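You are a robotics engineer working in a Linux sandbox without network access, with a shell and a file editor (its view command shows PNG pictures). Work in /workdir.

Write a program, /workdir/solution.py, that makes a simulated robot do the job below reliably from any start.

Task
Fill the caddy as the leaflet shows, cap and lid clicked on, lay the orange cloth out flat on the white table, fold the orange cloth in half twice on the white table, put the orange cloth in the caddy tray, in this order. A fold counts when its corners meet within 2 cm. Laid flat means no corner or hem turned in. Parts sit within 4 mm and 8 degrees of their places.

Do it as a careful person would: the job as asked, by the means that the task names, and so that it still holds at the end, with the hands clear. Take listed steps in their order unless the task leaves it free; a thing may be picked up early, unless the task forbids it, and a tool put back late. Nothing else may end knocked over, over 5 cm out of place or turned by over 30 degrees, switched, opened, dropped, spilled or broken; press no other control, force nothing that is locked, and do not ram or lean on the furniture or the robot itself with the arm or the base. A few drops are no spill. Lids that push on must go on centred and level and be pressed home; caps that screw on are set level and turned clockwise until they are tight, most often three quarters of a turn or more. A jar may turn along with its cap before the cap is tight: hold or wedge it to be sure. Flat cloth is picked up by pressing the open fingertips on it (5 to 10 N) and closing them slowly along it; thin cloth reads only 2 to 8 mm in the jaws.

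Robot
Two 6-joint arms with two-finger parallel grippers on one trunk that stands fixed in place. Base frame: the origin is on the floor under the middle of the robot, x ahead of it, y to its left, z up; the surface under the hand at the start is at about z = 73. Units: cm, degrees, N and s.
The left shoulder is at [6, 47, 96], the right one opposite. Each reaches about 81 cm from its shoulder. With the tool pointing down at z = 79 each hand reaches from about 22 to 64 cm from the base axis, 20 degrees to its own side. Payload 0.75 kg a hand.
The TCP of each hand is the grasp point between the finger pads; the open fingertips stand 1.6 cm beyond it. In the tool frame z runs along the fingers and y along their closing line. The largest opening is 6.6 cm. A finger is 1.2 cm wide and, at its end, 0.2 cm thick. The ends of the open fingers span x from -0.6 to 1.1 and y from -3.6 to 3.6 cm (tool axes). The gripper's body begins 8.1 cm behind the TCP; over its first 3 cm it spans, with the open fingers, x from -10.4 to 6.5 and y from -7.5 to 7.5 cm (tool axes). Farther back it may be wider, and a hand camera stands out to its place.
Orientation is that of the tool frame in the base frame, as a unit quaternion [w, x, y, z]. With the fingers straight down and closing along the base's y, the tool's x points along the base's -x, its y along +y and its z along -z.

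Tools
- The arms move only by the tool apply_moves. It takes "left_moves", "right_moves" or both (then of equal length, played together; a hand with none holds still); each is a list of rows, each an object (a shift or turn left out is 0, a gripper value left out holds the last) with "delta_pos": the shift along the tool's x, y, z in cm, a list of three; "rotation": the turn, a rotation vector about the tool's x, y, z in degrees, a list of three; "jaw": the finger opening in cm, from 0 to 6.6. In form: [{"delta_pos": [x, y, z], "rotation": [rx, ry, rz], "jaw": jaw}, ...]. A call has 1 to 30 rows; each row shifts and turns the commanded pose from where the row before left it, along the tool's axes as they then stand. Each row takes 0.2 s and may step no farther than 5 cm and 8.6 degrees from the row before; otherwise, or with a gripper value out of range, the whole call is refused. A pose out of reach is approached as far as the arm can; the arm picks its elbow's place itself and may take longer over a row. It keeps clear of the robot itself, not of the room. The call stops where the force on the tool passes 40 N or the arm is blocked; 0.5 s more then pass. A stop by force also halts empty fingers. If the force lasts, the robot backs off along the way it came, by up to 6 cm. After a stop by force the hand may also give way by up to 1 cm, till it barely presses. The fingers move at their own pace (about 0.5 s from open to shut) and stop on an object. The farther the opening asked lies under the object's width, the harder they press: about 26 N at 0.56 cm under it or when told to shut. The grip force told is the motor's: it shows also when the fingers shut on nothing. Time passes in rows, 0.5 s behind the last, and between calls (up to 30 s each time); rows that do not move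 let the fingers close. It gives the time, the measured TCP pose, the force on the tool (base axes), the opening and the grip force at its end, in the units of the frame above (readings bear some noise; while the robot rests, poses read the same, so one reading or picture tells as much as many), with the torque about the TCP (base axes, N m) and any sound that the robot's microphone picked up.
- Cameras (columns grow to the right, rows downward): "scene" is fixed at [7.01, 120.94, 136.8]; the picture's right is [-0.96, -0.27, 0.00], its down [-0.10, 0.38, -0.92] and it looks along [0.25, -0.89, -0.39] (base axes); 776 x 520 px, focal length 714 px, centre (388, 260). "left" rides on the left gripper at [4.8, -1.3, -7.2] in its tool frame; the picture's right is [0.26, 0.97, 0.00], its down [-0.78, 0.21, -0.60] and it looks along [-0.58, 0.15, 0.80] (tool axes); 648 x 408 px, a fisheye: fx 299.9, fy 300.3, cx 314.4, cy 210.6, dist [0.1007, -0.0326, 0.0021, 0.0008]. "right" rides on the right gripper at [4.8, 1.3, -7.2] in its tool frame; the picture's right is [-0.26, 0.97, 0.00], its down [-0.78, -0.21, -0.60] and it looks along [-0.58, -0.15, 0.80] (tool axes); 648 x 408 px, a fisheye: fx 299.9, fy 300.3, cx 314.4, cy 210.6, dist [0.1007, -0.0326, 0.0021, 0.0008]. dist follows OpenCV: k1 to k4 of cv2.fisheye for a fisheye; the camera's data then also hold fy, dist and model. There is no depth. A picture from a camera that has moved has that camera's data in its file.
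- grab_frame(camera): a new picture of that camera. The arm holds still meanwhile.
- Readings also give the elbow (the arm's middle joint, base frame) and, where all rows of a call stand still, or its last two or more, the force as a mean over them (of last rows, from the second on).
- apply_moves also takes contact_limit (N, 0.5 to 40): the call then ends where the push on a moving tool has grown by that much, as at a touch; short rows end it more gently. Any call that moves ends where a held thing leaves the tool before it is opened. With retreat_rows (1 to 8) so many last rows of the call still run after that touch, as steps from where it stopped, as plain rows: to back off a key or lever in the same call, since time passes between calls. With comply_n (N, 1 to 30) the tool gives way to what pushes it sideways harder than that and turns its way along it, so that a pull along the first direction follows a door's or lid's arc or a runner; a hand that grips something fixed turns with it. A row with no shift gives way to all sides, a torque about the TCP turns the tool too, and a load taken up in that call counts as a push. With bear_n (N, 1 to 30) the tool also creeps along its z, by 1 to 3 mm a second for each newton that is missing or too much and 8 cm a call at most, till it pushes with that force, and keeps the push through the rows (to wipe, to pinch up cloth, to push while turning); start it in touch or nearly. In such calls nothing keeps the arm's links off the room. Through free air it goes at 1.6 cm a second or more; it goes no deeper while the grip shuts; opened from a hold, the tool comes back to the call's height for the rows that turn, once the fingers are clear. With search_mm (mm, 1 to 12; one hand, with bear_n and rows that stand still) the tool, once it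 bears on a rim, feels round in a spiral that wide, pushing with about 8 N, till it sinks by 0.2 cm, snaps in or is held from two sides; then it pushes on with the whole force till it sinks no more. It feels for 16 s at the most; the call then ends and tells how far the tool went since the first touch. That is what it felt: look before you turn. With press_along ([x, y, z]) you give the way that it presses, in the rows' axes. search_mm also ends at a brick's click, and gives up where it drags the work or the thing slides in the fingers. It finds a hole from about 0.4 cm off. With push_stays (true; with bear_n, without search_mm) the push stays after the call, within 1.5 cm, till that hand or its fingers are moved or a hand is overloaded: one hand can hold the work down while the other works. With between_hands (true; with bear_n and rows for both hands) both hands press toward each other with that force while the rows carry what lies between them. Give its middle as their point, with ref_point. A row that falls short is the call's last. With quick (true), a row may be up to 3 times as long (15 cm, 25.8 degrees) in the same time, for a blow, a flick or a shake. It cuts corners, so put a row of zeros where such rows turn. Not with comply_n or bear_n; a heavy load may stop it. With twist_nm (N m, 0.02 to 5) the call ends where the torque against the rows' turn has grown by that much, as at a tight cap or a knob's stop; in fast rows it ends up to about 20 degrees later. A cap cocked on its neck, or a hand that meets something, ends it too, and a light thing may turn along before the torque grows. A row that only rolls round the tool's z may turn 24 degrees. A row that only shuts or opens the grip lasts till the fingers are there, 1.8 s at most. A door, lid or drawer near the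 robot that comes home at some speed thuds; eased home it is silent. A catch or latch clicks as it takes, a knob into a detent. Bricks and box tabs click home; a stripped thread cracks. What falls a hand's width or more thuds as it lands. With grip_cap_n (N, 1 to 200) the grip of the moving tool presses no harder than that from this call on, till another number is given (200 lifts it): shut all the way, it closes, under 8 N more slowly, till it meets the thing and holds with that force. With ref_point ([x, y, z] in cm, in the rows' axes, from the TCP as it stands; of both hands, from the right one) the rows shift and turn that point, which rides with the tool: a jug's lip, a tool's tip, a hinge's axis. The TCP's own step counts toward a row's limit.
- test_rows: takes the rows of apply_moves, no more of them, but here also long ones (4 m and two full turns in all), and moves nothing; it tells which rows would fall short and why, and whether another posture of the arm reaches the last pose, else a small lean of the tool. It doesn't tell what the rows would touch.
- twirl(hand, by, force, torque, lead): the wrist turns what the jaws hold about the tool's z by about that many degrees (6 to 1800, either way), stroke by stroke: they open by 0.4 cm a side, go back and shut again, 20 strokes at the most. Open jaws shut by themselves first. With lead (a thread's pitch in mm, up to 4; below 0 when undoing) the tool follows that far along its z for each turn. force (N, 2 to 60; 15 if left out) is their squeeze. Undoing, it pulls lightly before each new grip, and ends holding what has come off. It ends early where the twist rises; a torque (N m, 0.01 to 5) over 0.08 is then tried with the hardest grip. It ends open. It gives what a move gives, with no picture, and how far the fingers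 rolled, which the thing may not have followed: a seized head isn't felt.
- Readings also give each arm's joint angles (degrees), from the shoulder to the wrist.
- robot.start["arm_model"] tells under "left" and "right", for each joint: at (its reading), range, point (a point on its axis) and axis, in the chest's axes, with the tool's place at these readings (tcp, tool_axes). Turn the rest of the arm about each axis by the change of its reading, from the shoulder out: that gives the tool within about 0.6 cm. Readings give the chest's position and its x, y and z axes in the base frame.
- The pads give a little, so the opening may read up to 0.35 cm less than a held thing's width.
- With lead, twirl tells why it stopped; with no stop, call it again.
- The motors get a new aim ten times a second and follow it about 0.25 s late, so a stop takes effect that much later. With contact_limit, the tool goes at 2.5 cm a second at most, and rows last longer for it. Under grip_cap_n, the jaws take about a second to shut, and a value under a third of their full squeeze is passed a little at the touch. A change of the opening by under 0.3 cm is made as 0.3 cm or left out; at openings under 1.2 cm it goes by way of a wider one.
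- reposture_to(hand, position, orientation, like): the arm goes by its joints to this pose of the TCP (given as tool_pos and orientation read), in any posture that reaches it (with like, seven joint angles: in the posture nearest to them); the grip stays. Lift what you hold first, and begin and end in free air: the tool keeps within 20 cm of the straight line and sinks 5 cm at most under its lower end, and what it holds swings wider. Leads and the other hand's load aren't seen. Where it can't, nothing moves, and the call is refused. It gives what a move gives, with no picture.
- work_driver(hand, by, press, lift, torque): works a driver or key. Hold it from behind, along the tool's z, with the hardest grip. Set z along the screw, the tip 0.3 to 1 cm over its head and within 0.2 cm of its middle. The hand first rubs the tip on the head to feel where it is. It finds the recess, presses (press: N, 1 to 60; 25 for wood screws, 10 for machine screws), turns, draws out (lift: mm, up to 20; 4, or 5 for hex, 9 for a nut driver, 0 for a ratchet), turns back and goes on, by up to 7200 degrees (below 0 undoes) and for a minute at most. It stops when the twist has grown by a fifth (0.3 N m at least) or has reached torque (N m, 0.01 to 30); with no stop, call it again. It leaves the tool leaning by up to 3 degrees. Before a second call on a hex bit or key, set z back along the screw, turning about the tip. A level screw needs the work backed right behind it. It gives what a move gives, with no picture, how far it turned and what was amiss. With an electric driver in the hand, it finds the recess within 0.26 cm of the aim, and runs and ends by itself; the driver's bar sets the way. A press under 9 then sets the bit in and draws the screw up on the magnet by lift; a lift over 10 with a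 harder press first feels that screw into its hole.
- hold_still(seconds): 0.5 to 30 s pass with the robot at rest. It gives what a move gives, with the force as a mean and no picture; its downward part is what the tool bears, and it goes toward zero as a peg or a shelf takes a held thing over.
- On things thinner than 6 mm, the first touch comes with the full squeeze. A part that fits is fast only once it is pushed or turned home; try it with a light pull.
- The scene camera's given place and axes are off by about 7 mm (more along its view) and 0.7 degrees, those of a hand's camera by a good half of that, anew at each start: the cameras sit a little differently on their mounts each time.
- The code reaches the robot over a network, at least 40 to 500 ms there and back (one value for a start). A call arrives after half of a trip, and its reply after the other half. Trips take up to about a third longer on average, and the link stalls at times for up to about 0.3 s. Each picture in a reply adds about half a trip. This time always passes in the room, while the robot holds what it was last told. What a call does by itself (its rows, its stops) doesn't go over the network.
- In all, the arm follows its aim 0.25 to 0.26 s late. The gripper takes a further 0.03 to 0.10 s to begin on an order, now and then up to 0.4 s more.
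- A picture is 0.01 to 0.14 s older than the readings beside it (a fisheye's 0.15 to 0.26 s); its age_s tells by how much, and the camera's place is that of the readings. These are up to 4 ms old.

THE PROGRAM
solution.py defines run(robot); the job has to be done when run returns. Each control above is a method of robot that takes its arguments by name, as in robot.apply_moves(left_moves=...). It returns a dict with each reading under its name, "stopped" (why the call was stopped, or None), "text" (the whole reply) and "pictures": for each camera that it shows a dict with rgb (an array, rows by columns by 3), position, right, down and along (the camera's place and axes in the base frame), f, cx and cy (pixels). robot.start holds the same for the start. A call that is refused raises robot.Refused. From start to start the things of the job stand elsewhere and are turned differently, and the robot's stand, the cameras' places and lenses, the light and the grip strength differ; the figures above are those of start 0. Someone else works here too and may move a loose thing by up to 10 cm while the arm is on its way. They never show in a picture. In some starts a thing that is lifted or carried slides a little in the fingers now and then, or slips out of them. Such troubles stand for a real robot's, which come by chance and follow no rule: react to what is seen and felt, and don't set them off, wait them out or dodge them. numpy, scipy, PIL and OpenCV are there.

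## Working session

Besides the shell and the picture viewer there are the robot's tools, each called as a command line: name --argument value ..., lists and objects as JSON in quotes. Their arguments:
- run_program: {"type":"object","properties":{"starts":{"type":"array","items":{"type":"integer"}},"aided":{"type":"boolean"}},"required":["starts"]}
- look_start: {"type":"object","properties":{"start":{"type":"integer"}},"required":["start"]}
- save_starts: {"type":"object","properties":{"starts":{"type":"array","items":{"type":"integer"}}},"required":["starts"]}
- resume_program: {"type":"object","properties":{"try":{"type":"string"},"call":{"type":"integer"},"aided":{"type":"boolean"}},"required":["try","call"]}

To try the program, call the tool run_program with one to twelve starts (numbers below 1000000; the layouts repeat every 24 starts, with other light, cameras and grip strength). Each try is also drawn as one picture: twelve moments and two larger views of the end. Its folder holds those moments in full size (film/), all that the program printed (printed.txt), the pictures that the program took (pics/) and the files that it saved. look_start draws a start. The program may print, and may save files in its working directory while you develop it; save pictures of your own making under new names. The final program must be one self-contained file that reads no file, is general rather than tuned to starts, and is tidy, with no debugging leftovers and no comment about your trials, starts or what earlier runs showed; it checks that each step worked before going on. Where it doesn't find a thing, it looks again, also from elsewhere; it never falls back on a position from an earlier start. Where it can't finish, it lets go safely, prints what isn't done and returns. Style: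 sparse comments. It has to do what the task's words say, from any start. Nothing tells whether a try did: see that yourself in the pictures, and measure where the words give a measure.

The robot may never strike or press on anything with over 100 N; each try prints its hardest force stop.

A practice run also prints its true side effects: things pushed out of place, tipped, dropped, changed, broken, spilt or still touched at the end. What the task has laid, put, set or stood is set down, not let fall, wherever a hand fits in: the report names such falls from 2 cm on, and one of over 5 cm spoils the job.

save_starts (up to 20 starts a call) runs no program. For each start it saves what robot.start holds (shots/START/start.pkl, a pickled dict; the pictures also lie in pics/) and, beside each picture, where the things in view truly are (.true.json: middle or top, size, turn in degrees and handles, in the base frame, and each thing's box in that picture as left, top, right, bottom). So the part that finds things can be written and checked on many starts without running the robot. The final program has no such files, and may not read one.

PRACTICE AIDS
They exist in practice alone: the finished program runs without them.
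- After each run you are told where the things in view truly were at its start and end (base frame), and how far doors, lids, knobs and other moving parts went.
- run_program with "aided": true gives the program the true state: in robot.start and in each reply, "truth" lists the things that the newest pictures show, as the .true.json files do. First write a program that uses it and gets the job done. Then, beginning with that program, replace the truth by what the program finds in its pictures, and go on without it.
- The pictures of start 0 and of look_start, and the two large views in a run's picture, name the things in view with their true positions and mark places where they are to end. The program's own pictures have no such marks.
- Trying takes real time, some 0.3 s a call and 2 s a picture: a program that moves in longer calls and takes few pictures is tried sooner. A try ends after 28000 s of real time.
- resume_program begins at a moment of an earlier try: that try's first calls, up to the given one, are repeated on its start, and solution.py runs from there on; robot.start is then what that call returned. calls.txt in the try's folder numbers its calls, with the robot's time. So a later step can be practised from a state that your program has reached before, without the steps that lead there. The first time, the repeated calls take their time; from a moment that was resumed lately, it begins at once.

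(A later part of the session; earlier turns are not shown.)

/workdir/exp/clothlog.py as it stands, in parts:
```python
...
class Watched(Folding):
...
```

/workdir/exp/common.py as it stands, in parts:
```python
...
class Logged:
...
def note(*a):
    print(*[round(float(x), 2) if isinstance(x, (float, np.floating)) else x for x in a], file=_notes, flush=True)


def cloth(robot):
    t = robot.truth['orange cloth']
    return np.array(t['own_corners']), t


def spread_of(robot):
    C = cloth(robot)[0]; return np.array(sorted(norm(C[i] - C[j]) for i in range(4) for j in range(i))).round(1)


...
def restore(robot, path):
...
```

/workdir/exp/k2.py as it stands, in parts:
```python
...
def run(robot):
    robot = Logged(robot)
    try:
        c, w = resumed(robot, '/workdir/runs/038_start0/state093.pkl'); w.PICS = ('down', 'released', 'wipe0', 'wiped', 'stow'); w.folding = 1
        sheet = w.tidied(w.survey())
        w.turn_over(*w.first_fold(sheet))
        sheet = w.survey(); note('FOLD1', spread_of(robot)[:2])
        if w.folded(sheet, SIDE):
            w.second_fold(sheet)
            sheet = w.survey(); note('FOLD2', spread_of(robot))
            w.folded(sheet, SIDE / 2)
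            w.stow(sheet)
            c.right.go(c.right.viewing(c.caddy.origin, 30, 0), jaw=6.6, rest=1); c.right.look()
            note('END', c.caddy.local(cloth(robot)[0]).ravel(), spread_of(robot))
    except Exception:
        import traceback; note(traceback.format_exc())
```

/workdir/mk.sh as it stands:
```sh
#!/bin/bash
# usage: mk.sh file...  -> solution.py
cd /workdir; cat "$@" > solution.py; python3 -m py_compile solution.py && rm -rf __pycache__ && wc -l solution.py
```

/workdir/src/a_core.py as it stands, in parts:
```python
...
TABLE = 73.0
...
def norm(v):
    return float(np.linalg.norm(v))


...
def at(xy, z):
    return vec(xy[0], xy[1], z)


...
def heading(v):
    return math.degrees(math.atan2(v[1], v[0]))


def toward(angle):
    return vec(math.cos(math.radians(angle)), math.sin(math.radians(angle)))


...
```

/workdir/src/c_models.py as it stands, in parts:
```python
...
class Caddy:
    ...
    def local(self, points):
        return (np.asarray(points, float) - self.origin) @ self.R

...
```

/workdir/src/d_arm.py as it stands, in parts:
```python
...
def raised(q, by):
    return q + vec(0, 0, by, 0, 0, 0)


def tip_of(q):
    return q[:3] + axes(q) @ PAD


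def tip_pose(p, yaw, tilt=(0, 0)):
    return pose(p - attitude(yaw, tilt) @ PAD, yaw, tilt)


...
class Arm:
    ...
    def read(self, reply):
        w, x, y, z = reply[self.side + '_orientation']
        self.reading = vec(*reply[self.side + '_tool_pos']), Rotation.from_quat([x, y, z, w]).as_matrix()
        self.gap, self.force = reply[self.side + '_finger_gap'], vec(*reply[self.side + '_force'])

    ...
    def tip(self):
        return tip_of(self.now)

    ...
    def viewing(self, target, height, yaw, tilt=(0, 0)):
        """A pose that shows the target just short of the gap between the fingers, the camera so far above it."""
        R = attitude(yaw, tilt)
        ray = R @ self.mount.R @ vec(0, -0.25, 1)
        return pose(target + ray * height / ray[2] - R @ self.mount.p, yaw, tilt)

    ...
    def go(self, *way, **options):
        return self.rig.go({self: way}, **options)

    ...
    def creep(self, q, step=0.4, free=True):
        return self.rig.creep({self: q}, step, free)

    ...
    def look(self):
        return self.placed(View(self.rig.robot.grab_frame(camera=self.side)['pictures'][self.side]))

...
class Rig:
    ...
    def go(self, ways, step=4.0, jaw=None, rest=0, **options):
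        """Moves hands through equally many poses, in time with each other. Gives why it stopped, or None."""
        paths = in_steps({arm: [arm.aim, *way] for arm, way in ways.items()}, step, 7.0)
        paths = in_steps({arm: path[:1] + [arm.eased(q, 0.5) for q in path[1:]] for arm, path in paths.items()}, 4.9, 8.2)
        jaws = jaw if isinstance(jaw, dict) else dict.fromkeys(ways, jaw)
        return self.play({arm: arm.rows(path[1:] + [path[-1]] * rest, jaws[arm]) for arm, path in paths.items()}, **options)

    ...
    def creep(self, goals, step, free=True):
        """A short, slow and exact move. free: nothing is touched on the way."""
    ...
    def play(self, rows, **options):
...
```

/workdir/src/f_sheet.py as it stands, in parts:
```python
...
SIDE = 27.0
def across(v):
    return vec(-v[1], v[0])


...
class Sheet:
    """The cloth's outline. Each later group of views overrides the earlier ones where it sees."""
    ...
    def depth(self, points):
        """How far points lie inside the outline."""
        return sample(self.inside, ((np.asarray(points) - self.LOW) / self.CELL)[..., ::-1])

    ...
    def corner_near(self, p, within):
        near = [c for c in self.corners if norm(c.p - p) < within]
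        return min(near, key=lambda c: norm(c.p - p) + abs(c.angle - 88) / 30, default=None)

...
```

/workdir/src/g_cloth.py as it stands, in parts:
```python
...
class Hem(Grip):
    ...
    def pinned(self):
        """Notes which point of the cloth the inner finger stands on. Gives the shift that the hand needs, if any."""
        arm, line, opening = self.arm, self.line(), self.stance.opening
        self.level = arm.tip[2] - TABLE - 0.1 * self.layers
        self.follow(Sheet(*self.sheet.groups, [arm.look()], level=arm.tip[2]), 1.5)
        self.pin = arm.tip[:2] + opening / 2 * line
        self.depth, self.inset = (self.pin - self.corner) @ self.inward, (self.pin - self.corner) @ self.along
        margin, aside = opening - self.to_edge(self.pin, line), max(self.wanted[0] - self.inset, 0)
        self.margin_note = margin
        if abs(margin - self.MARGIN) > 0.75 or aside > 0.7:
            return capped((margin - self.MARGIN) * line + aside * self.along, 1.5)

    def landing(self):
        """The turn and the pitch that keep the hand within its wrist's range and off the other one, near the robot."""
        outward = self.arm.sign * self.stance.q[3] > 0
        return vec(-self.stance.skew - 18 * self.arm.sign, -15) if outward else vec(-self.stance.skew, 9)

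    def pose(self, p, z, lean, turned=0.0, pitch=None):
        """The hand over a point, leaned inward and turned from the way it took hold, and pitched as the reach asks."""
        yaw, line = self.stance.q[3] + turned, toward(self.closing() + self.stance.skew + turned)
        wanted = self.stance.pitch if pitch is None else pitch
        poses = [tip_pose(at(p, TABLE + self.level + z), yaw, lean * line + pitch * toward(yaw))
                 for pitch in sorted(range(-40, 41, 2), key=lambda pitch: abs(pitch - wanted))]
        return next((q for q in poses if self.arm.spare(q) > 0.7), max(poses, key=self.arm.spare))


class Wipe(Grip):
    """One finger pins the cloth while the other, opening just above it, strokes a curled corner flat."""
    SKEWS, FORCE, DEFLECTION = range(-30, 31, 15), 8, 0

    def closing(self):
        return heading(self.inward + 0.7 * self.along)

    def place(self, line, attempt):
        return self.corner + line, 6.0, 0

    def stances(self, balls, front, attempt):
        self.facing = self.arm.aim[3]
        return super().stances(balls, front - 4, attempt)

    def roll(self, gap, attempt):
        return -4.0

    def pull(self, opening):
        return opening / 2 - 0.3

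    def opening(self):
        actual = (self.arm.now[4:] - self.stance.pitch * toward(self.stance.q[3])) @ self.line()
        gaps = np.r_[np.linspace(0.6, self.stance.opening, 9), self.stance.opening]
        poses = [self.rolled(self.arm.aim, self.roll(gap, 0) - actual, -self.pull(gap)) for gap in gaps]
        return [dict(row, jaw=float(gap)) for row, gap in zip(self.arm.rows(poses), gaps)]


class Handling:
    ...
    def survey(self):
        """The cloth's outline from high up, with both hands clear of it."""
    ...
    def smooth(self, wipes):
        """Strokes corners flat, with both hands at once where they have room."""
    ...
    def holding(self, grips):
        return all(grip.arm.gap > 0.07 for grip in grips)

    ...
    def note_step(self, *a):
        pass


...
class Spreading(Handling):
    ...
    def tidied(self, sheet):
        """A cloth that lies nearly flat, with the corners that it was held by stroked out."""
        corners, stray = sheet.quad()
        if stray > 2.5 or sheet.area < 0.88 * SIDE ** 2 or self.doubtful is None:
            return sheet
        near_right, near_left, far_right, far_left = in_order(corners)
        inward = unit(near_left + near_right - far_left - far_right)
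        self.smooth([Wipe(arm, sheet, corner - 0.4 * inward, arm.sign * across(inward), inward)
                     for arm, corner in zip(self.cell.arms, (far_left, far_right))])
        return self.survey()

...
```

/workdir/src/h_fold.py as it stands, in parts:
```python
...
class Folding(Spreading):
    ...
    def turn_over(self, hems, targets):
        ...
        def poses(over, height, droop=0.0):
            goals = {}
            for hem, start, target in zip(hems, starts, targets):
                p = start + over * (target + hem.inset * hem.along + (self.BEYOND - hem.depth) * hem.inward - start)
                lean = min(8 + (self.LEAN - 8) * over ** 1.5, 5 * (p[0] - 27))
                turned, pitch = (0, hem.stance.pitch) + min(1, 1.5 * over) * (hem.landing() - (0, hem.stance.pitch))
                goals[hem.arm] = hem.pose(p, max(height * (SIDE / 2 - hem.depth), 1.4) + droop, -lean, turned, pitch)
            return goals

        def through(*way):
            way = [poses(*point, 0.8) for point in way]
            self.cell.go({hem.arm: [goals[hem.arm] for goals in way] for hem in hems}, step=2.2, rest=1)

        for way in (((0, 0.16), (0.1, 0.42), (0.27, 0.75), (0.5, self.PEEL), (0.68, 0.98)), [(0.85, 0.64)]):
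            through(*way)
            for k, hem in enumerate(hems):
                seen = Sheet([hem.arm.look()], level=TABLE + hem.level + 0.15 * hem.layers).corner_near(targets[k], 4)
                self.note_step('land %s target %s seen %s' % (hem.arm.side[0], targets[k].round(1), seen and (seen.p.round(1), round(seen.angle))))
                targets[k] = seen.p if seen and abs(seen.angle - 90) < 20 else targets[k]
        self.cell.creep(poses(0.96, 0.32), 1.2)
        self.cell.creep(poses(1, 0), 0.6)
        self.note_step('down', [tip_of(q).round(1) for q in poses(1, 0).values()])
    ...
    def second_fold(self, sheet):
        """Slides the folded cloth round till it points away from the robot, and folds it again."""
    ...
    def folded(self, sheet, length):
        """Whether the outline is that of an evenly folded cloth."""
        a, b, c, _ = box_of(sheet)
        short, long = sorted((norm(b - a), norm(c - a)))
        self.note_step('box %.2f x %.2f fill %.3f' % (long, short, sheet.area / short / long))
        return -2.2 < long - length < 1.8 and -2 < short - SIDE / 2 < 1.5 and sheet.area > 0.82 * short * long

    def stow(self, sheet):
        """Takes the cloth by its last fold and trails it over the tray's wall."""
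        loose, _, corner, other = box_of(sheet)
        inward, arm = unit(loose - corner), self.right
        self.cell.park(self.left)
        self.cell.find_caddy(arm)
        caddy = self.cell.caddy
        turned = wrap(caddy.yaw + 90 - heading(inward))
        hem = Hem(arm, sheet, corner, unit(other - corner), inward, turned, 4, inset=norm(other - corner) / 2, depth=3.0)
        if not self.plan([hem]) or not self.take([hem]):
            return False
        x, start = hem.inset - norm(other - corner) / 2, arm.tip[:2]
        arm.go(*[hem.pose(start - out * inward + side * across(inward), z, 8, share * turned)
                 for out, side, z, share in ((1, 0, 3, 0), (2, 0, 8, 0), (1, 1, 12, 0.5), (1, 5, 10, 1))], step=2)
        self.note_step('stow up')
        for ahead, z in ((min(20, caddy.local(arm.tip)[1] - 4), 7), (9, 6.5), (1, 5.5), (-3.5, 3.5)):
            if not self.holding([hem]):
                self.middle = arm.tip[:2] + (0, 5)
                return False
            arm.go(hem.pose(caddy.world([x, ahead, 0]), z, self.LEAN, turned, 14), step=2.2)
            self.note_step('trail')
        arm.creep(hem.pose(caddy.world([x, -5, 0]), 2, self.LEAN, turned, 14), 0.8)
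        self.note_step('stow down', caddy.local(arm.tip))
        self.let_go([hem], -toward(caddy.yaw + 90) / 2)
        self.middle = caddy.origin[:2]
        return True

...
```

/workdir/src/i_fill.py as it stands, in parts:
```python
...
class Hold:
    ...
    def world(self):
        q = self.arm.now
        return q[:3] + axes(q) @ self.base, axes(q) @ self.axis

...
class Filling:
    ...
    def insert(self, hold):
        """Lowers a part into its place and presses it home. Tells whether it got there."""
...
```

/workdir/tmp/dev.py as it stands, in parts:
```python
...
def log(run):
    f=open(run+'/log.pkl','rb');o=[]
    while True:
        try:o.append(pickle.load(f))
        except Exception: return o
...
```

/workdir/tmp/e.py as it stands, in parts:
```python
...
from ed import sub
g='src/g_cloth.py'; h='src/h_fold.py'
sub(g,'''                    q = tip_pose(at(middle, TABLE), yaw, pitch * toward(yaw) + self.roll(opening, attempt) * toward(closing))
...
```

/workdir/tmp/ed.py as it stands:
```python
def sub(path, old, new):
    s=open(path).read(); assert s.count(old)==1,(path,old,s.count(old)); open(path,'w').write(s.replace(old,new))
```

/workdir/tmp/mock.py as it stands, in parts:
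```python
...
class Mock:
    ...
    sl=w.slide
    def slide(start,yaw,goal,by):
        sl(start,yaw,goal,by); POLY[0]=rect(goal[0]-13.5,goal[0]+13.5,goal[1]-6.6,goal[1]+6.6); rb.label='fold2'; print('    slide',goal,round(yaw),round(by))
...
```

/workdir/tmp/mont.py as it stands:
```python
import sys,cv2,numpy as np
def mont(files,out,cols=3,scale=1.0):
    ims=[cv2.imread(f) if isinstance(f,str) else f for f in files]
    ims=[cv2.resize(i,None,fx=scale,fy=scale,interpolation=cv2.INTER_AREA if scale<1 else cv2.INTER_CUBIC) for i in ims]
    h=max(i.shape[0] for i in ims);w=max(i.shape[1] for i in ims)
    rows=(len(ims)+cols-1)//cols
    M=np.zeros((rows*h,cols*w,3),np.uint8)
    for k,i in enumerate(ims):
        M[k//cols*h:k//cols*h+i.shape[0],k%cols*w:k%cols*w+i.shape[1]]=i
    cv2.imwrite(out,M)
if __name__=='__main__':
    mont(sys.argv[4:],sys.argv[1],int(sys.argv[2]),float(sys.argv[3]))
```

```bash
cd /workdir && cat > tmp/q1.py <<'E'
import sys; sys.path.insert(0,'/workdir/tmp')
from dev import *
L=log('runs/'+sys.argv[1]); lo,hi=map(int,sys.argv[2].split('-'))
for n,name,kw,r,t in L:
    if lo<=n<=hi and name=='apply_moves':
        s=''
        for side in ('left','right'):
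            rows=kw.get(side+'_moves')
            w,x,y,z=r[side+'_orientation']; R=Rotation.from_quat([x,y,z,w]).as_matrix()
            if rows:
                d=np.sum([R@np.array(q.get('delta_pos',[0,0,0])) for q in rows],0)
                s+=' %s n%d d%s -> %s F%s g%.2f'%(side[0],len(rows),d.round(1),np.round(r[side+'_tool_pos'],1),np.round(r[side+'_force']),r[side+'_finger_gap'])
        print(n,s,r['stopped'] or '')
E
python tmp/q1.py 040_start0 114-128;  python tmp/q1.py 040_start0 166-180; cat src/a_core.py | sed -n 1,80p
```

```text
114  l n10 d[-1.5 -0.1  0. ] -> [51.8 14.5 74.8] F[ 7. -2. 14.] g0.16 r n10 d[-1.6 -0.1 -0. ] -> [51.4 -5.5 74.4] F[ 7.  2. 14.] g0.36 
115  l n16 d[-16.4   0.9  10.8] -> [36.8 15.1 84.5] F[ 2. -3. -2.] g0.16 r n16 d[-15.9   3.6  11.5] -> [36.6 -5.8 84.4] F[ 3.  4. -1.] g0.20 
118  l n4 d[-4.  -0.7 -4. ] -> [33.2 14.7 81.4] F[2. 2. 2.] g0.16 r n4 d[-3.9  1.  -4.1] -> [33.1 -5.1 81.9] F[ 0. -1.  1.] g0.20 
121  l n6 d[-2.5  0.3 -4.7] -> [31.1 15.5 76.7] F[3. 6. 1.] g0.16 r n6 d[-3.1  0.3 -4.9] -> [30.6 -4.8 76.6] F[-1. -7.  1.] g0.20 
122  l n5 d[-0.6 -0.9 -1.1] -> [29.8 14.7 75.3] F[-3.  7.  1.] g0.16 r n5 d[-1.2 -0.3 -0.8] -> [29.1 -5.2 75.5] F[ 1. -2.  0.] g0.20 
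124  l n3 d[-0.  0.  0.] -> [30.  14.7 75.3] F[0. 8. 0.] g1.64 r n3 d[-0. -0.  0.] -> [29.1 -5.2 75.4] F[-1. -9.  1.] g1.68 
125  l n7 d[-2.3  0.2  6.9] -> [27.4 14.6 81.5] F[-0. -1. -2.] g1.64 r n7 d[-1.9 -0.2  7. ] -> [26.8 -5.6 81.4] F[ 0.  0. -3.] g1.68 
127  l n9 d[ 3.5 -0.2 -5.7] -> [30.6 14.8 77.3] F[ 0. -1.  1.] g0.52 r n9 d[ 3.8  0.9 -7.3] -> [30.9 -5.2 76.4] F[-1.  0.  1.] g0.56 
128  l n6 d[ 0.  -1.  -1.7] -> [30.5 14.  75.4] F[-2.  3.  1.] g0.52 r n6 d[-1.  -0.3 -2.6] -> [30.5 -5.2 74.7] F[ 0. -3. 13.] g0.48 
167  l n11 d[-2.2 -0.3  0. ] -> [50.   5.8 74.9] F[ 6. -2. 14.] g0.28 r n11 d[-2.4  0.6  0. ] -> [50.2 -1.1 74. ] F[ 5.  2. 15.] g0.20 
168  l n14 d[-13.6   1.1  11.1] -> [36.9  5.6 83.3] F[ 3. -4. -2.] g0.24 r n14 d[-12.   -2.1  12.3] -> [38.1 -2.3 82.8] F[ 3.  7. -2.] g0.20 
171  l n4 d[-4.9  0.3 -4. ] -> [31.8  5.9 79.9] F[ 2. -5. -2.] g0.24 r n4 d[-4.8  0.1 -3.8] -> [33.  -2.2 79.3] F[ 3.  6. -1.] g0.20 
174  l n5 d[-2.8 -0.3 -3.7] -> [29.6  5.7 76.7] F[-2.  3.  1.] g0.24 r n5 d[-3.4 -0.  -3.1] -> [30.  -2.1 77.2] F[1. 2. 1.] g0.20 
175  l n7 d[-0.3  0.2 -1.9] -> [29.2  5.3 75.2] F[-0. -1.  3.] g0.24 r n7 d[-0.5 -1.3 -3.5] -> [29.3 -2.8 74.4] F[-2.  0.  6.] g0.20 
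177  l n3 d[-0.  0.  0.] -> [29.4  5.5 75.1] F[-0. -1.  4.] g1.68 r n3 d[-0. -0.  0.] -> [29.8 -2.8 74.5] F[-0.  1.  8.] g1.64 
178  l n6 d[-1.9  0.4  6.9] -> [27.5  6.8 80.8] F[ 1. -1. -2.] g1.72 r n6 d[-1.7 -0.9  6.9] -> [28.  -5.1 79.3] F[ 0.  1. -2.] g1.72 
180  l n7 d[ 2.2 -0.4 -5.4] -> [29.5  6.4 76.8] F[-1.  3.  1.] g0.60 r n7 d[ 3.3  1.4 -5.4] -> [31.3 -3.7 75.9] F[-2. -2. -0.] g0.60 
import collections
import itertools
import math

import cv2
import numpy as np
from scipy import ndimage
from scipy.optimize import least_squares
from scipy.spatial.transform import Rotation

UP = np.array([0.0, 0.0, 1.0])
TABLE = 73.0
UPPER_ARM, FOREARM, HAND, LOWEST_RISE = 30.59, 30.0, 19.97, 8.7


class Trouble(Exception):
    """A step that cannot be finished."""


def vec(*a):
    return np.array(a, float)


def norm(v):
    return float(np.linalg.norm(v))


def unit(v):
    return np.asarray(v, float) / max(norm(v), 1e-9)


def capped(v, length):
    return unit(v) * min(norm(v), length)


def at(xy, z):
    return vec(xy[0], xy[1], z)


def wrap(a, period=360.0):
    return (a + period / 2) % period - period / 2


def heading(v):
    return math.degrees(math.atan2(v[1], v[0]))


def toward(angle):
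    return vec(math.cos(math.radians(angle)), math.sin(math.radians(angle)))


def turn(rotvec_deg):
    return Rotation.from_rotvec(np.radians(rotvec_deg)).as_matrix()


def turn_of(matrix):
    return np.degrees(Rotation.from_matrix(matrix).as_rotvec())


def tipped(tilt):
    return turn([tilt[1], -tilt[0], 0])


def attitude(yaw, tilt=(0, 0)):
    """Tool axes. The camera looks toward yaw; the fingers are tipped toward tilt, by its length in degrees."""
    return tipped(tilt) @ turn([0, 0, yaw]) @ np.diag([-1.0, 1.0, -1.0])


def angles_of(R):
    tilt = math.degrees(math.acos(np.clip(-R[2, 2], -1, 1))) * unit(R[:2, 2])
    return heading(-(tipped(tilt).T @ R)[:, 0]), tilt


def pose(p, yaw, tilt=(0, 0)):
    """A hand's pose as six numbers that may be interpolated."""
    return np.r_[p, yaw, tilt].astype(float)


def axes(q):
    return attitude(q[3], q[4:])
```

```bash
cd /workdir && cat tmp/ed.py && cat > tmp/e1.py <<'E'
import sys; sys.path.insert(0,'tmp')
from ed import sub
g='src/g_cloth.py'; h='src/h_fold.py'
sub(g,'''    """One finger pins the cloth while the other, opening just above it, strokes a curled corner flat."""
    SKEWS, FORCE, DEFLECTION = range(-30, 31, 15), 8, 0

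    def closing(self):
        return heading(self.inward + 0.7 * self.along)

    def place(self, line, attempt):
        return self.corner + line, 6.0, 0
''','''    """One finger pins the cloth some way inward of a point while the other, opening just above it, strokes over that point."""
    SKEWS, FORCE, DEFLECTION = range(-30, 31, 15), 8, 0

    def __init__(self, arm, point, inward):
        super().__init__(arm, None, point, None, inward)

    def closing(self):
        return heading(self.inward)

    def place(self, line, attempt):
        return self.corner + 1.2 * line, 6.2, 0
''')
sub(g,'''        """A cloth that lies nearly flat, with the corners that it was held by stroked out."""''','''        """A cloth that lies nearly flat, with its corners stroked out."""''')
sub(g,'''        self.smooth([Wipe(arm, sheet, corner - 0.4 * inward, arm.sign * across(inward), inward)
                     for arm, corner in zip(self.cell.arms, (far_left, far_right))])
''','''        for pair, way in (((far_left, far_right), inward), ((near_left, near_right), -inward)):
            self.smooth([Wipe(arm, corner - 0.2 * way, way + 0.7 * arm.sign * across(inward)) for arm, corner in zip(self.cell.arms, pair)])
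''')
old=open(h).read()
a=old.index('        for way in (((0, 0.16)'); b=old.index('    def slide(')
new='''        rise = (0, 0.16), (0.1, 0.42), (0.27, 0.75), (0.5, self.PEEL), (0.68, 0.98)
        for way in (rise, [(0.85, 0.64)]):
            through(*way)
            for k, hem in enumerate(hems):
                sheet = Sheet([hem.arm.look()], level=TABLE + hem.level + 0.15 * hem.layers)
                seen = sheet.corner_near(targets[k], 4)
                self.note_step('land %s target %s seen %s left %.1f' % (hem.arm.side[0], targets[k].round(1), seen and (seen.p.round(1), round(seen.angle)), sheet.depth(starts[k])))
                targets[k] = seen.p if seen and abs(seen.angle - 90) < 20 else targets[k]
        self.cell.creep(poses(0.98, 0.36), 1.2)
        self.cell.creep(poses(1, 0.27), 0.6)
        self.note_step('over', [tip_of(q).round(1) for q in poses(1, 0.27).values()])
        for share in (0.8, 1):
            self.cell.go({arm: [raised(arm.aim, share * min(0, tip_of(q)[2] - arm.tip[2]))] for arm, q in poses(1, 0).items()}, step=0.6)
        self.note_step('down', [tip_of(q).round(1) for q in poses(1, 0).values()])
        held = self.holding(hems)
        self.cell.play({hem.arm: hem.combing() for hem in hems})
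        self.note_step('released')
        if hems[0].layers > 1:
            self.smooth([Wipe(hem.arm, target + 1.6 * hem.along - 3.6 * hem.inward, -hem.inward) for hem, target in zip(hems, targets)])
        self.smooth([Wipe(hem.arm, target, 0.6 * hem.along - hem.inward) for hem, target in zip(hems, targets)])
        self.cell.go({hem.arm: [hem.pose(target - hem.inward + 1.5 * hem.along, 7, 0, *hem.landing())]
                      for hem, target in zip(hems, targets)}, jaw=6.6, rest=1)
        for hem in hems:
            hem.arm.look()
            self.note_step('landed')
        self.middle = np.mean(targets, 0) - SIDE / 4 * hems[0].inward
        return held

'''
open(h,'w').write(old[:a]+new+old[b:])
sub(h,"max(height * (SIDE / 2 - hem.depth), 1.4)","max(height * (SIDE / 2 - hem.depth), 1.0 + 0.2 * hem.layers)")
sub(g,"self.level = arm.tip[2] - TABLE - 0.1 * self.layers","self.level = 0.6 * (arm.tip[2] - TABLE - 0.1 * self.layers)")
sub(g,'''    def pose(self, p, z, lean, turned=0.0, pitch=None):''','''    def combing(self):
        """Rows that let a hem go after it was turned over, and comb it down with the finger behind it."""
        q = self.arm.aim
        upright = (q[4:] @ toward(q[3])) * toward(q[3])
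        way = (0, 0, 1), (0.2, 0, 1.8), (0.7, 0, 3), (1.3, 0, 4.2), (2, 0, 4.2), (2.7, 0, 4.2), (3.4, 0, 4.2), (3.8, 1, 4.2), (3.8, 4, 4.2)
        poses = [tip_pose(tip_of(q) + at(ahead * self.inward, up), q[3], q[4:] + min(1, k / 4) * (upright - q[4:]))
                 for k, (ahead, up, _) in enumerate(way)]
        return [dict(row, jaw=float(gap)) for row, (_, _, gap) in zip(self.arm.rows(poses), way)]

    def pose(self, p, z, lean, turned=0.0, pitch=None):''')
sub(h,"        for ahead, z in ((min(20, caddy.local(arm.tip)[1] - 4), 7), (9, 6.5), (1, 5.5), (-3.5, 3.5)):","        end = max(-7, 7 - norm(loose - corner) + hem.depth)\n        for ahead, z in ((min(20, caddy.local(arm.tip)[1] - 4), 7), (9, 6.5), (1, 5.5), (end + 1.5, 3.5)):")
sub(h,"caddy.world([x, -5, 0]), 2,","caddy.world([x, end, 0]), 2.4,")
E
python tmp/e1.py && cat > exp/k3.py <<'E'


def resumed(robot, path):
    c, st = restore(robot, path)
    w = Watched(c); vars(w).update(st['work']); w.im = None
    return c, w


def run(robot):
    robot = Logged(robot)
    try:
        c, w = resumed(robot, '/workdir/runs/040_start0/state156.pkl'); w.PICS = ('down', 'released', 'wipe0', 'wiped'); w.folding = 1
        sheet = w.survey()
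        w.second_fold(sheet)
        sheet = w.survey(); note('FOLD2', spread_of(robot))
        w.folded(sheet, SIDE / 2)
        w.stow(sheet)
        c.right.go(c.right.viewing(c.caddy.origin, 30, 0), jaw=6.6, rest=1); c.right.look()
        note('END', c.caddy.local(cloth(robot)[0]).ravel(), spread_of(robot))
    except Exception:
        import traceback; note(traceback.format_exc())
E
./mk.sh src/[a-i]_*.py exp/common.py exp/clothlog.py exp/k3.py; cat tmp/mock.py | head -70; sed -n 150,160p runs/040_start0/calls.txt; head -3 runs/040_start0/calls.txt; tail -3 runs/040_start0/calls.txt
```

```text
def sub(path, old, new):
    s=open(path).read(); assert s.count(old)==1,(path,old,s.count(old)); open(path,'w').write(s.replace(old,new))
2220 solution.py
from dev import *
import time
class Mock:
    class Refused(Exception): pass
    def __init__(s):
        s.start=pickle.load(open('shots/3/start.pkl','rb')); s.r={k:v for k,v in s.start.items() if k.startswith(('left_','right_'))}; s.n=0; s.worst={}; s.label=''; s.rows=0
    def apply_moves(s,**kw):
        tr={}
        for side in ('left','right'):
            p=vec(*s.r[side+'_tool_pos']); w,x,y,z=s.r[side+'_orientation']; R=Rotation.from_quat([x,y,z,w]).as_matrix(); arm=getattr(s.cell,side)
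            for row in kw.get(side+'_moves',[]):
                assert norm(row.get('delta_pos',[0]))<=5 and norm(row.get('rotation',[0]))<=8.6
                p=p+R@np.array(row.get('delta_pos',[0,0,0.])); R=R@turn(row.get('rotation',[0,0,0.]))
                tr.setdefault(side,[]).append(arm.as_pose(p,R))
                if 'jaw' in row: assert 0<=row['jaw']<=6.6; s.r[side+'_finger_gap']=max(0.18,row['jaw'])
                if 'bear_n' not in kw:
                    q=arm.as_pose(p,R); o=s.worst.setdefault(s.label,[9,9,0,9]); o[0]=min(o[0],arm.spare(q)); o[1]=min(o[1],clearance(q,s.r[side+'_finger_gap'],s.balls)); o[2]=max(o[2],norm(q[4:]))
            if 'bear_n' in kw and side+'_moves' in kw: p[2]+=73-tip_of(arm.as_pose(p,R))[2]; arm.command=(p,R)
            s.r[side+'_tool_pos']=p.tolist(); s.r[side+'_orientation']=np.roll(Rotation.from_matrix(R).as_quat(),1).tolist()
        o=s.worst.setdefault(s.label,[9,9,0,9]); k=max(map(len,tr.values()))
        for a,b in zip(*[tr.get(a.side,[a.now]*k) for a in s.cell.arms]): 
            m=clearance(a,1,hand_balls(b)); o[3]=min(o[3],m)
            if m<0 and len(sys.argv)>2: print('      HIT',s.label,s.n,a.round(),b.round(),round(m,1))
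        s.n+=1; s.rows+=max(len(kw.get(k,[])) for k in ('left_moves','right_moves')); return dict(s.r,text='',stopped=None)
POLY=[None]
def fake(view,points):
    m=np.zeros(points.shape[:2],np.uint8); cv2.fillPoly(m,[np.int32((POLY[0]-Sheet.LOW)[:,::-1]/Sheet.CELL*16)],1,8,4); return np.float32(m)
Sheet.cloth_in=staticmethod(fake); Arm.look=lambda s:None; Arm.SAG=np.zeros(6); Arm.PLAY=np.zeros(6); Cell.find_caddy=lambda *a:None
def rect(x0,x1,y0,y1): return np.array([(x0,y0),(x1,y0),(x1,y1),(x0,y1)],float)
def setup(tx,ty):
    rb=Mock(); c=Cell(rb); rb.cell=c; c.caddy=Caddy((tx,ty),0)
    for p in c.parts: p.placed=True
    c.set_caddy(c.caddy); front=tx-20.5; back=front+37; left=ty+66
    c.fixtures += [(back + 1 + z / 2, y, TABLE + z, 1) for y in np.arange(ty-10, 40, 2) for z in range(0, 27, 2)]
    c.fixtures += [(x, left + 2 + z / 2, TABLE + z, 2) for x in np.arange(front + 12, back, 2) for z in range(0, 8, 2)]+[(tx-15,ty+4,74,2.2)]
    rb.balls=c.obstacles(); w=Folding(c); w.front,w.right_end,w.left_end=front,ty+9.5,left; c.park(*c.arms)
    return rb,c,w
def d(g): return '%s%s y%d s%d p%d'%(type(g).__name__[0],g.arm.side[0],g.stance.q[3],g.stance.skew,g.stance.pitch)
if __name__=='__main__':
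  for tx,ty in ((45.3,-20),(45.3,-25),(45.3,-40),(50.3,-25),(50.3,-30)):
    rb,c,w=setup(tx,ty); f=w.front; y=w.centre_for(27); t0=time.time(); print('tray',tx,ty,'y',y)
    G=[]; Handling.note_grasp=lambda s,g,a:G.append(d(g))
    yy=w.centre_for(38)
    for name,poly in (('tri',np.array([(f+24,yy+18.5),(f+24,yy-18.5),(f+5,yy)])),('square',rect(f+2.5,f+29.5,y-13.5,y+13.5)),('side tuck',rect(f+2.5,f+29.5,y-9,y+13.5)),('side tuck r',rect(f+2.5,f+29.5,y-13.5,y+9)))[:int(sys.argv[1])]:
        POLY[0]=poly; rb.label='survey'; S=w.survey(); w.doubtful=f+27; rb.label=name
        g=next((p for p in w.pairs(S,0) if w.plan(p)),None)
        if g is None: print('  ',name,'NO PLAN'); continue
        w.take(g); real=w.holding
        span=norm(g[0].corner-g[1].corner)-3.4; w.holding=lambda gs:norm(c.left.tip-c.right.tip)<span+0.3 or sys._getframe(1).f_code.co_name!='spread' or sys._getframe(1).f_lineno>L0
        import inspect; src,l0=inspect.getsourcelines(Spreading.spread); L0=l0+5
        w.spread(g); w.holding=real; print('  ',name,G,[x.corner.round() for x in g],round(g[0].spin)); G.clear()
    n=f+1.6; Folding.note_step=lambda s,l,*a: print("      ",l,*a) if l=="wipe0" else None; POLY[0]=rect(n,n+27,y-13.5,y+13.5); rb.label="tidy"; w.doubtful=1; w.tidied(w.survey())
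    POLY[0]=rect(n,n+27,y-13.5,y+13.5); rb.label='survey'; S=w.survey(); rb.label='fold1'; r=w.first_fold(S); print('   flat',w.is_flat(S),bool(r))
    if r: w.turn_over(*r)
    POLY[0]=rect(n,n+13.2,y-13.5,y+13.5); rb.label='survey'; S=w.survey(); rb.label='slide'
    sl=w.slide
    def slide(start,yaw,goal,by):
        sl(start,yaw,goal,by); POLY[0]=rect(goal[0]-13.5,goal[0]+13.5,goal[1]-6.6,goal[1]+6.6); rb.label='fold2'; print('    slide',goal,round(yaw),round(by))
    w.slide=slide
    print('   ',w.folded(S,27),w.second_fold(S))
    m=POLY[0].mean(0); POLY[0]=rect(m[0]-12.5,m[0]+0.5,m[1]-6.6,m[1]+6.6); rb.label='survey'; S=w.survey(); rb.label='stow'; print('   ',w.folded(S,13.5),w.stow(S),G)
    print('   ',{k:np.round(v,1).tolist() for k,v in rb.worst.items()},rb.rows,round(time.time()-t0))
150 257.2 s apply_moves
151 258.6 s apply_moves
152 260.7 s apply_moves
153 262.1 s apply_moves
154 263.9 s apply_moves
155 267.6 s apply_moves
156 267.6 s grab_frame
157 274.6 s apply_moves
158 275.6 s apply_moves
159 275.7 s grab_frame
160 275.9 s grab_frame
1 2.7 s apply_moves
2 2.8 s grab_frame
3 5.5 s apply_moves
221 366.6 s apply_moves
222 368.4 s apply_moves
223 368.5 s grab_frame
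```

```bash
cd /workdir && python tmp/mock.py 0 2>&1 | grep -v wipe0 | cut -c1-260; sed -i "s/w.PICS = ('down', 'released', 'wipe0', 'wiped', 'stow')/w.PICS = ('down', 'released', 'wiped')/" exp/k2.py; ./mk.sh src/[a-i]_*.py exp/common.py exp/clothlog.py exp/k2.py; grep -n "def obstacles" -A22 src/e_cell.py
```

```text
tray 45.3 -20 y 9.5
   flat True True
    slide [38.8  2.5] 0 -90
    True True
    True True ['Hl y-89 s0 p0', 'Hr y80 s-10 p28', 'Hl y89 s0 p-16', 'Hr y-100 s-10 p-24', 'Hr y90 s0 p8']
    {'': [6.1, 9.0, 1.2, 9.0], 'tidy': [1.1, 2.0, 16.5, 0.0], 'survey': [2.0, 3.8, 16.0, 2.8], 'fold1': [0.9, -0.7, 29.1, 0.1], 'slide': [3.9, 5.9, 12.0, 9.0], 'fold2': [1.1, -0.7, 26.1, -0.3], 'stow': [1.0, 3.5, 28.7, 9.0]} 610 3
tray 45.3 -25 y 4.5
   flat True True
    slide [38.8  0. ] 0 -90
    True True
    True True ['Hl y-89 s0 p4', 'Hr y90 s0 p20', 'Hl y90 s0 p-24', 'Hr y-100 s-10 p-16', 'Hr y90 s0 p0']
    {'': [6.1, 9.0, 1.2, 9.0], 'tidy': [1.8, 2.2, 8.9, -0.4], 'survey': [4.7, 3.7, 16.0, 3.0], 'fold1': [1.2, -0.8, 22.8, 0.1], 'slide': [4.9, 5.9, 12.0, 9.0], 'fold2': [0.8, -0.6, 28.2, -0.1], 'stow': [1.0, 3.4, 28.7, 9.0]} 602 3
tray 45.3 -40 y 1.0
   flat True True
    slide [38.8  0. ] 0 -90
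    True True
    True True ['Hl y-89 s0 p12', 'Hr y90 s0 p12', 'Hl y90 s0 p-24', 'Hr y-100 s-10 p-16', 'Hr y90 s0 p0']
    {'': [6.1, 9.0, 1.2, 9.0], 'tidy': [0.8, 2.2, 17.9, -0.7], 'survey': [5.4, 3.7, 16.0, 3.0], 'fold1': [1.2, -0.7, 22.8, 0.1], 'slide': [4.9, 5.9, 12.0, 9.0], 'fold2': [0.8, -0.6, 28.2, -0.1], 'stow': [1.0, 3.6, 28.7, 9.0]} 610 3
tray 50.3 -25 y 4.5
   flat True True
    slide [41.  0.] 0 -90
    True True
    True True ['Hl y-89 s0 p16', 'Hr y60 s-30 p24', 'Hl y109 s20 p-20', 'Hr y-110 s-20 p-20', 'Hr y90 s0 p4']
    {'': [6.1, 9.0, 1.2, 9.0], 'tidy': [2.0, 1.9, 20.4, -0.7], 'survey': [2.0, 6.0, 16.0, 2.9], 'fold1': [0.8, 0.7, 26.4, -0.7], 'slide': [3.5, 9.0, 12.5, 9.0], 'fold2': [1.0, 0.9, 28.3, -1.1], 'stow': [0.7, 3.4, 28.7, 9.0]} 613 3
tray 50.3 -30 y 1.0
   flat True True
    slide [41.  0.] 0 -90
    True True
    True True ['Hl y-89 s0 p28', 'Hr y80 s-10 p24', 'Hl y109 s20 p-20', 'Hr y-110 s-20 p-20', 'Hr y90 s0 p4']
    {'': [6.1, 9.0, 1.2, 9.0], 'tidy': [1.5, 3.5, 12.6, -0.9], 'survey': [3.5, 6.0, 16.0, 2.9], 'fold1': [1.0, 2.2, 29.1, -0.7], 'slide': [3.5, 9.0, 12.7, 9.0], 'fold2': [1.0, 1.0, 28.3, -1.1], 'stow': [0.7, 3.4, 28.7, 9.0]} 614 3
2223 solution.py
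141:    def obstacles(self, but=None):
142-        """What a hand may run into, as balls."""
143-        caddy, edge = self.caddy, Caddy.HALF - 0.2
144-        balls = [(BENCH[0] - 2, y, BENCH[1] - 2, 4.5) for y in range(-60, 60, 2)]
145-        balls += [(*caddy.world([*p, 1.7]), 0.5) for u in np.linspace(-edge, edge, 20) for e in (-edge, edge)
146-                  for p in ((u, e), (e, u))]
147-        balls += [(*caddy.world([x + r * math.cos(a), y + r * math.sin(a), top - 0.4]), 0.4)
148-                  for x, y, _, r, top in Caddy.SOCKETS.values() for a in np.arange(0, 6.2, 0.5)]
149-        balls += [ball for part in self.parts if part is not but and part.base is not None for ball in part.balls()]
150-        return np.array(balls + self.fixtures)
```

resume_program --try "038_start0" --call 93 --aided true

```text
start 0: the program ran to its end; ended at 348 s after 113 calls; force stops 0; side effects: care spray on the floor; care cap on the floor; care lid on the floor; picture: runs/041_start0/film.png
truly, at the start (base frame, cm): screen spray middle [31.5, -15.2, 77.8], turned 131.0 degrees; dust brush middle [28.4, -21.0, 79.1], turned -84.0 degrees; putty tin middle [28.5, -33.4, 74.8], turned -22.0 degrees; spray cap middle [34.3, 11.9, 74.5], turned 134.0 degrees; putty lid middle [36.2, -3.2, 73.6], turned 49.0 degrees; orange cloth middle [53.6, 0.9, 74.7], its own corners [[44.5, 8.4, 74.0], [47.2, 2.6, 73.1], [54.4, -11.3, 73.1], [58.9, 3.6, 75.0]], 30% lying open; white table top [56.8, 28.0, 73.0], turned -90.0 degrees; caddy tray top [45.3, -25.0, 73.6], turned -90.0 degrees; brush stand middle [28.4, -21.0, 74.2], turned -84.0 degrees; cleaning caddy middle [48.2, -25.0, 74.8], turned -90.0 degrees; leaflet middle [77.2, -3.2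, 86.3], turned -91.0 degrees; green t-shirt middle [50.2, 49.2, 76.5], its own corners (two of the hem, then the upper outer ends) [[52.6, 43.1, 73.1], [47.9, 48.2, 73.1], [51.2, 59.9, 73.1], [54.0, 51.6, 73.1]], the middle of its top edge [52.3, 50.7, 80.7], 17% lying open
truly, at the end (base frame, cm): screen spray middle [-1.6, -52.5, 1.6], turned 60.0 degrees; dust brush middle [28.4, -21.0, 79.1], turned -84.0 degrees; putty tin middle [28.5, -33.4, 74.8], turned -22.0 degrees; putty lid middle [0.2, -44.9, 0.6], turned -4.0 degrees; orange cloth middle [41.0, -18.5, 74.3], its own corners [[50.5, -25.8, 73.7], [54.2, -19.2, 74.4], [35.2, -3.3, 73.4], [40.3, -7.6, 73.2]], 51% lying open; white table top [56.8, 28.0, 73.0], turned -90.0 degrees; caddy tray top [45.3, -25.0, 73.6], turned -90.0 degrees; brush stand middle [28.4, -21.0, 74.2], turned -84.0 degrees; cleaning caddy middle [48.2, -25.0, 74.8], turned -90.0 degrees; green t-shirt middle [50.2, 49.2, 76.5], its own corners (two of the hem, then the upper outer ends) [[52.6, 43.1, 73.1], [47.9, 48.2, 73.1], [51.2, 59.9, 73.1], [54.0, 51.6, 73.1]], the middle of its top edge [52.3, 50.7, 80.7], 17% lying open
```

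```bash
cd /workdir && cat runs/041_start0/notes.txt | cut -c1-230
```

```text
95 SURVEY 5 area 1.01 open 0.96 [53.1 18.2 73.8 26.1 17.  74.4 25.7 -9.1 73.5 51.2 -8.7 74. ] [25.5 26.1 27.  27.  35.9 38.7] sides [26.3 25.9 27.  27.2] diag [38.4 36.8] stray 0.5
98    wipe0 [(array([53.6, 18.6]), 0, 0), (array([52.3, -8.4]), 0, 8)] L [50.3 15.8 73.1] 0.60 R [49.3 -5.9 73.7] 0.52 | 
101    wiped | [53.  18.4 73.2] [26.2 17.  74.4] [25.9 -9.4 73.6] [52.2 -8.7 74.4]
104    wipe0 [(array([26. , 17.7]), 0, 8), (array([26. , -8.6]), -15, 0)] L [29.3 15.  73.2] 0.56 R [30.2 -6.9 73.5] 0.52 | 
107    wiped | [53.  18.4 73.2] [26.4 17.1 74.1] [25.8 -9.5 73.5] [52.3 -8.6 74.4]
109 SURVEY 6 area 1.01 open 0.95 [53.  18.4 73.2 26.4 17.1 74.1 25.8 -9.5 73.5 52.3 -8.6 74.4] [26.5 26.6 26.6 27.  36.5 39. ] sides [26.8 26.7 26.7 26.4] diag [38.4 36.9] stray 0.5
119   Hem l 0 corner [53.2 18.4] off [-0.5 -0.5  0.1] yaw -88 skew 0 pitch 0 op 3.35 depth 2.64 inset 2.8 level -0.03 margin 0.65 GAP 0.16
119   Hem r 0 corner [53.5 -8.5] off [0.1 0.5 0.9] yaw 92 skew 0 pitch 24 op 3.6 depth 2.35 inset 3.55 level 0.46 margin 1.75 GAP 0.36
121    land l target [28.4 18. ] seen (array([27.5, 17. ]), 98) left -7.8 L [37.4 15.3 82.8] 0.16 R [37.6 -5.  82.8] 0.20 | [36.8 17.6 83.3] [27.4 17.2 74.1] [27.4 -9.5 73.5] [36.3 -7.1 84.5]
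122    land r target [28.  -8.8] seen (array([27.8, -7.2]), 95) left -9.6 L [37.4 15.3 82.8] 0.16 R [37.6 -5.  82.8] 0.20 | [36.8 17.6 83.3] [27.4 17.2 74.1] [27.4 -9.5 73.5] [36.3 -7.1 84.5]
124    land l target [27.5 17. ] seen (array([27.7, 16.9]), 101) left -11.1 L [34.6 15.8 79.8] 0.16 R [35.1 -4.8 79.9] 0.20 | [33.9 18.2 80.4] [27.4 17.2 74.1] [27.4 -9.5 73.5] [33.3 -7.  81.2]
125    land r target [27.8 -7.2] seen (array([27.9, -7.3]), 99) left -11.4 L [34.6 15.8 79.8] 0.16 R [35.1 -4.8 79.9] 0.20 | [33.9 18.2 80.4] [27.4 17.2 74.1] [27.4 -9.5 73.5] [33.3 -7.  81.2]
127    over [array([30.2, 14.2, 75.9]), array([29.9, -3.7, 76.5])] L [30.7 15.3 75.4] 0.16 R [30.7 -5.2 74.5] 0.20 | 
130    down [array([30.2, 14.2, 74.2]), array([29.9, -3.7, 74.7])] L [31.2 14.3 74.7] 0.16 R [30.8 -6.  74.2] 0.20 | [30.5 16.1 74.5] [27.3 17.5 74.1] [26.2 -9.6 73.4] [29.7 -8.2 75.9]
132    released | [27.8 17.  73.4] [27.2 17.6 73.8] [25.5 -9.4 73.4] [27.2 -5.8 75.7]
135    wipe0 [(array([27.7, 16.9]), 0, 12), (array([27.9, -7.3]), 0, 4)] L [30.7 13.2 74.2] 0.64 R [31.  -4.2 73.6] 0.56 | 
138    wiped | [27.8 17.4 73.4] [26.9 18.  74. ] [25.4 -9.4 73.4] [26.4 -5.1 73.9]
140    landed | [27.8 17.4 73.4] [26.9 18.  74. ] [25.4 -9.4 73.4] [26.4 -5.1 73.8]
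141    landed | [27.8 17.4 73.4] [26.9 18.  74. ] [25.4 -9.4 73.4] [26.4 -5.1 73.8]
143 SURVEY 7 area 0.47 open 0.47 [27.8 17.4 73.4 26.9 18.  74.  25.4 -9.4 73.4 26.4 -5.1 73.8] [ 1.2  4.4 22.5 23.1 26.9 27.4] 
FOLD1 [1.2 4.4]
143    box 27.60 x 13.08 fill 0.952 | 
147    slide0 [32.   3.6 73.4] [-1.  12.5 -0.8] | 
149    slide1 [39.  -0.2 73.4] [-105.9   -2.1  -13.8] | 
152 SURVEY 8 area 0.46 open 0.46 [51.  10.2 73.3 51.7 11.  74.  25.   5.8 73.4 29.6  5.9 73.7] [ 1.3  4.6 21.8 22.7 26.4 27.2] 
152    box 27.47 x 12.63 fill 0.961 | 
156    slide0 [40.3  2.1 73.4] [-77.3   3.2 -13.5] | 
158    slide1 [39.3 -0.3 73.5] [-91.    1.9 -13.7] | 
162 SURVEY 9 area 0.46 open 0.46 [49.7  7.8 73.4 50.5  8.5 74.  23.4  5.2 73.4 27.9  5.  73.8] [ 1.2  4.5 22.  22.9 26.4 27.3] 
162    box 27.28 x 13.28 fill 0.925 | 
166    slide0 [38.5  0.6 73.4] [-79.4   2.7 -13.2] | 
168    slide1 [38.9 -0.8 73.4] [-91.6   0.9 -14.1] | 
172 SURVEY 10 area 0.46 open 0.46 [50.6  6.  73.4 51.6  6.4 74.  24.3  6.7 73.4 28.7  5.9 73.8] [ 1.2  4.5 21.9 22.9 26.3 27.3] 
172    box 27.22 x 13.21 fill 0.934 | 
175 SURVEY 11 area 0.46 open 0.46 [50.6  6.  73.4 51.6  6.4 74.  24.3  6.7 73.4 28.7  5.9 73.8] [ 1.2  4.5 21.9 22.9 26.3 27.3] 
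FOLD2 [ 1.2  4.5 21.9 22.9 26.3 27.3]
175    box 27.40 x 13.22 fill 0.932 | 
184    repin [-1.05  0.34] 2.1 | 
189    repin [-1.43  0.47] 2.6 | 
195 STOP right hand out of reach, approached as far as the arm can: row 1 (row 1: joint 2 at its end (1 is at the shoulder); shor
196   Hem r 0 corner [52.8 -5.4] off [1.7 0.7 1.1] yaw 72 skew -20 pitch 28 op 5.2 depth 2.27 inset 7.49 level 0.42 margin 2.45 GAP 0.16
197    stow up R [53.8 -3.8 81.9] 0.12 | 
198    trail R [46.2 -7.8 78.2] 0.12 | [51.4 -4.7 75.8] [53.4  2.3 74.2] [27.1  7.6 73.4] [32.4  6.1 73.9]
199    trail R [ 46.4 -15.8  77.9] 0.12 | [ 50.  -12.4  73.1] [52.7 -5.2 74.1] [29.7  8.8 73.4] [34.7  4.9 73.9]
200    trail R [ 46.5 -23.6  77.2] 0.12 | [ 50.4 -19.   73.7] [ 54.2 -12.2  74.1] [33.   4.  73.5] [38.1 -1.4 73.7]
201    trail R [ 46.8 -29.9  75.8] 0.12 | [ 50.1 -24.3  73.7] [ 54.3 -18.   74.4] [35.3 -1.3 73.5] [40.2 -6.5 73.3]
202    stow down [ 1.28 -7.    2.82] R [ 47.6 -31.8  75.8] 0.12 | 
END [  4.24  -1.01   0.7    7.99   5.55   1.4  -10.86  21.62   0.4   -5.8   17.27   0.2 ] [ 6.7  7.6 18.1 20.9 24.8 27.2]
```

```bash
cd /workdir && python tmp/q1.py 041_start0 119-133; sed -n '/^def resumed_views/,$p' tmp/dev.py; python tmp/mr.py 4 0.7 - 041_start0:118-141
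```

```text
119  l n10 d[-1.5 -0.1 -0. ] -> [51.9 14.7 74.8] F[ 5. -1. 14.] g0.16 r n10 d[-1.6 -0.1  0. ] -> [51.5 -5.6 74.4] F[-0. -2. 14.] g0.36 
120  l n15 d[-16.1   1.   10.5] -> [36.8 15.2 84.4] F[ 2. -3. -2.] g0.16 r n15 d[-15.5   3.9  10.8] -> [37.  -5.2 83.9] F[ 3.  6. -1.] g0.20 
123  l n4 d[-4.1 -0.9 -4. ] -> [33.9 15.8 81.3] F[ 1. 10.  2.] g0.16 r n4 d[-3.8  1.5 -4. ] -> [34.5 -4.8 81. ] F[ 1. -9.  1.] g0.20 
126  l n8 d[-3.1 -0.5 -4.2] -> [31.  15.2 77.1] F[ 2. 12.  5.] g0.16 r n8 d[-3.4  0.1 -4.3] -> [31.4 -5.3 76. ] F[  1. -10.  -2.] g0.20 
127  l n8 d[-0.1 -1.4  1.1] -> [30.3 15.2 76.9] F[-0. 21. -1.] g0.16 r n8 d[-1.3  0.7  0.7] -> [30.2 -5.4 75.6] F[  1. -17.  -3.] g0.20 
128  l n2 d[ 0.  0. -1.] -> [30.4 15.  76.7] F[-2. 24.  7.] g0.16 r n2 d[-0.  0. -0.] -> [30.2 -5.6 75.5] F[  1. -19.  -5.] g0.20 
129  l n2 d[ 0.  0. -1.] -> [30.7 14.4 76.2] F[-3. 23. 12.] g0.16 r n2 d[-0.  0. -0.] -> [30.3 -6.1 75.4] F[  3. -18. -10.] g0.20 
131  l n9 d[-3.4 -0.6  4.4] -> [27.3 14.1 79.4] F[ 0. 20.  3.] g4.16 r n9 d[-3.4  0.2  4.2] -> [27.2 -6.4 78.7] F[  3. -18.  -8.] g4.16 
133  l n7 d[ 5.4  0.6 -3.3] -> [30.6 14.6 77.4] F[-2.  2.  2.] g0.72 r n7 d[ 6.5 -0.1 -5.4] -> [31.3 -5.  76.6] F[0. 0. 1.] g0.56 
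def resumed_views(run, state):
    """views of a resumed run, placed with the calibration in a state file"""
    st=pickle.load(open(state,'rb')); arms={}
    for side in ('left','right'):
        a=object.__new__(Arm); vars(a).update(st['arms'][side]); a.mount=object.__new__(Mount); vars(a.mount).update(st['mounts'][side]); arms[side]=a
    out=[]
    for n,cam,p,r,T in shots(run):
        if cam=='scene' or r is None: continue
        a=arms[cam]; a.read(r); v=a.placed(View(p)); v.n=n; v.cam=cam; v.T=T; v.gap=a.gap; out.append(v)
    return out
```

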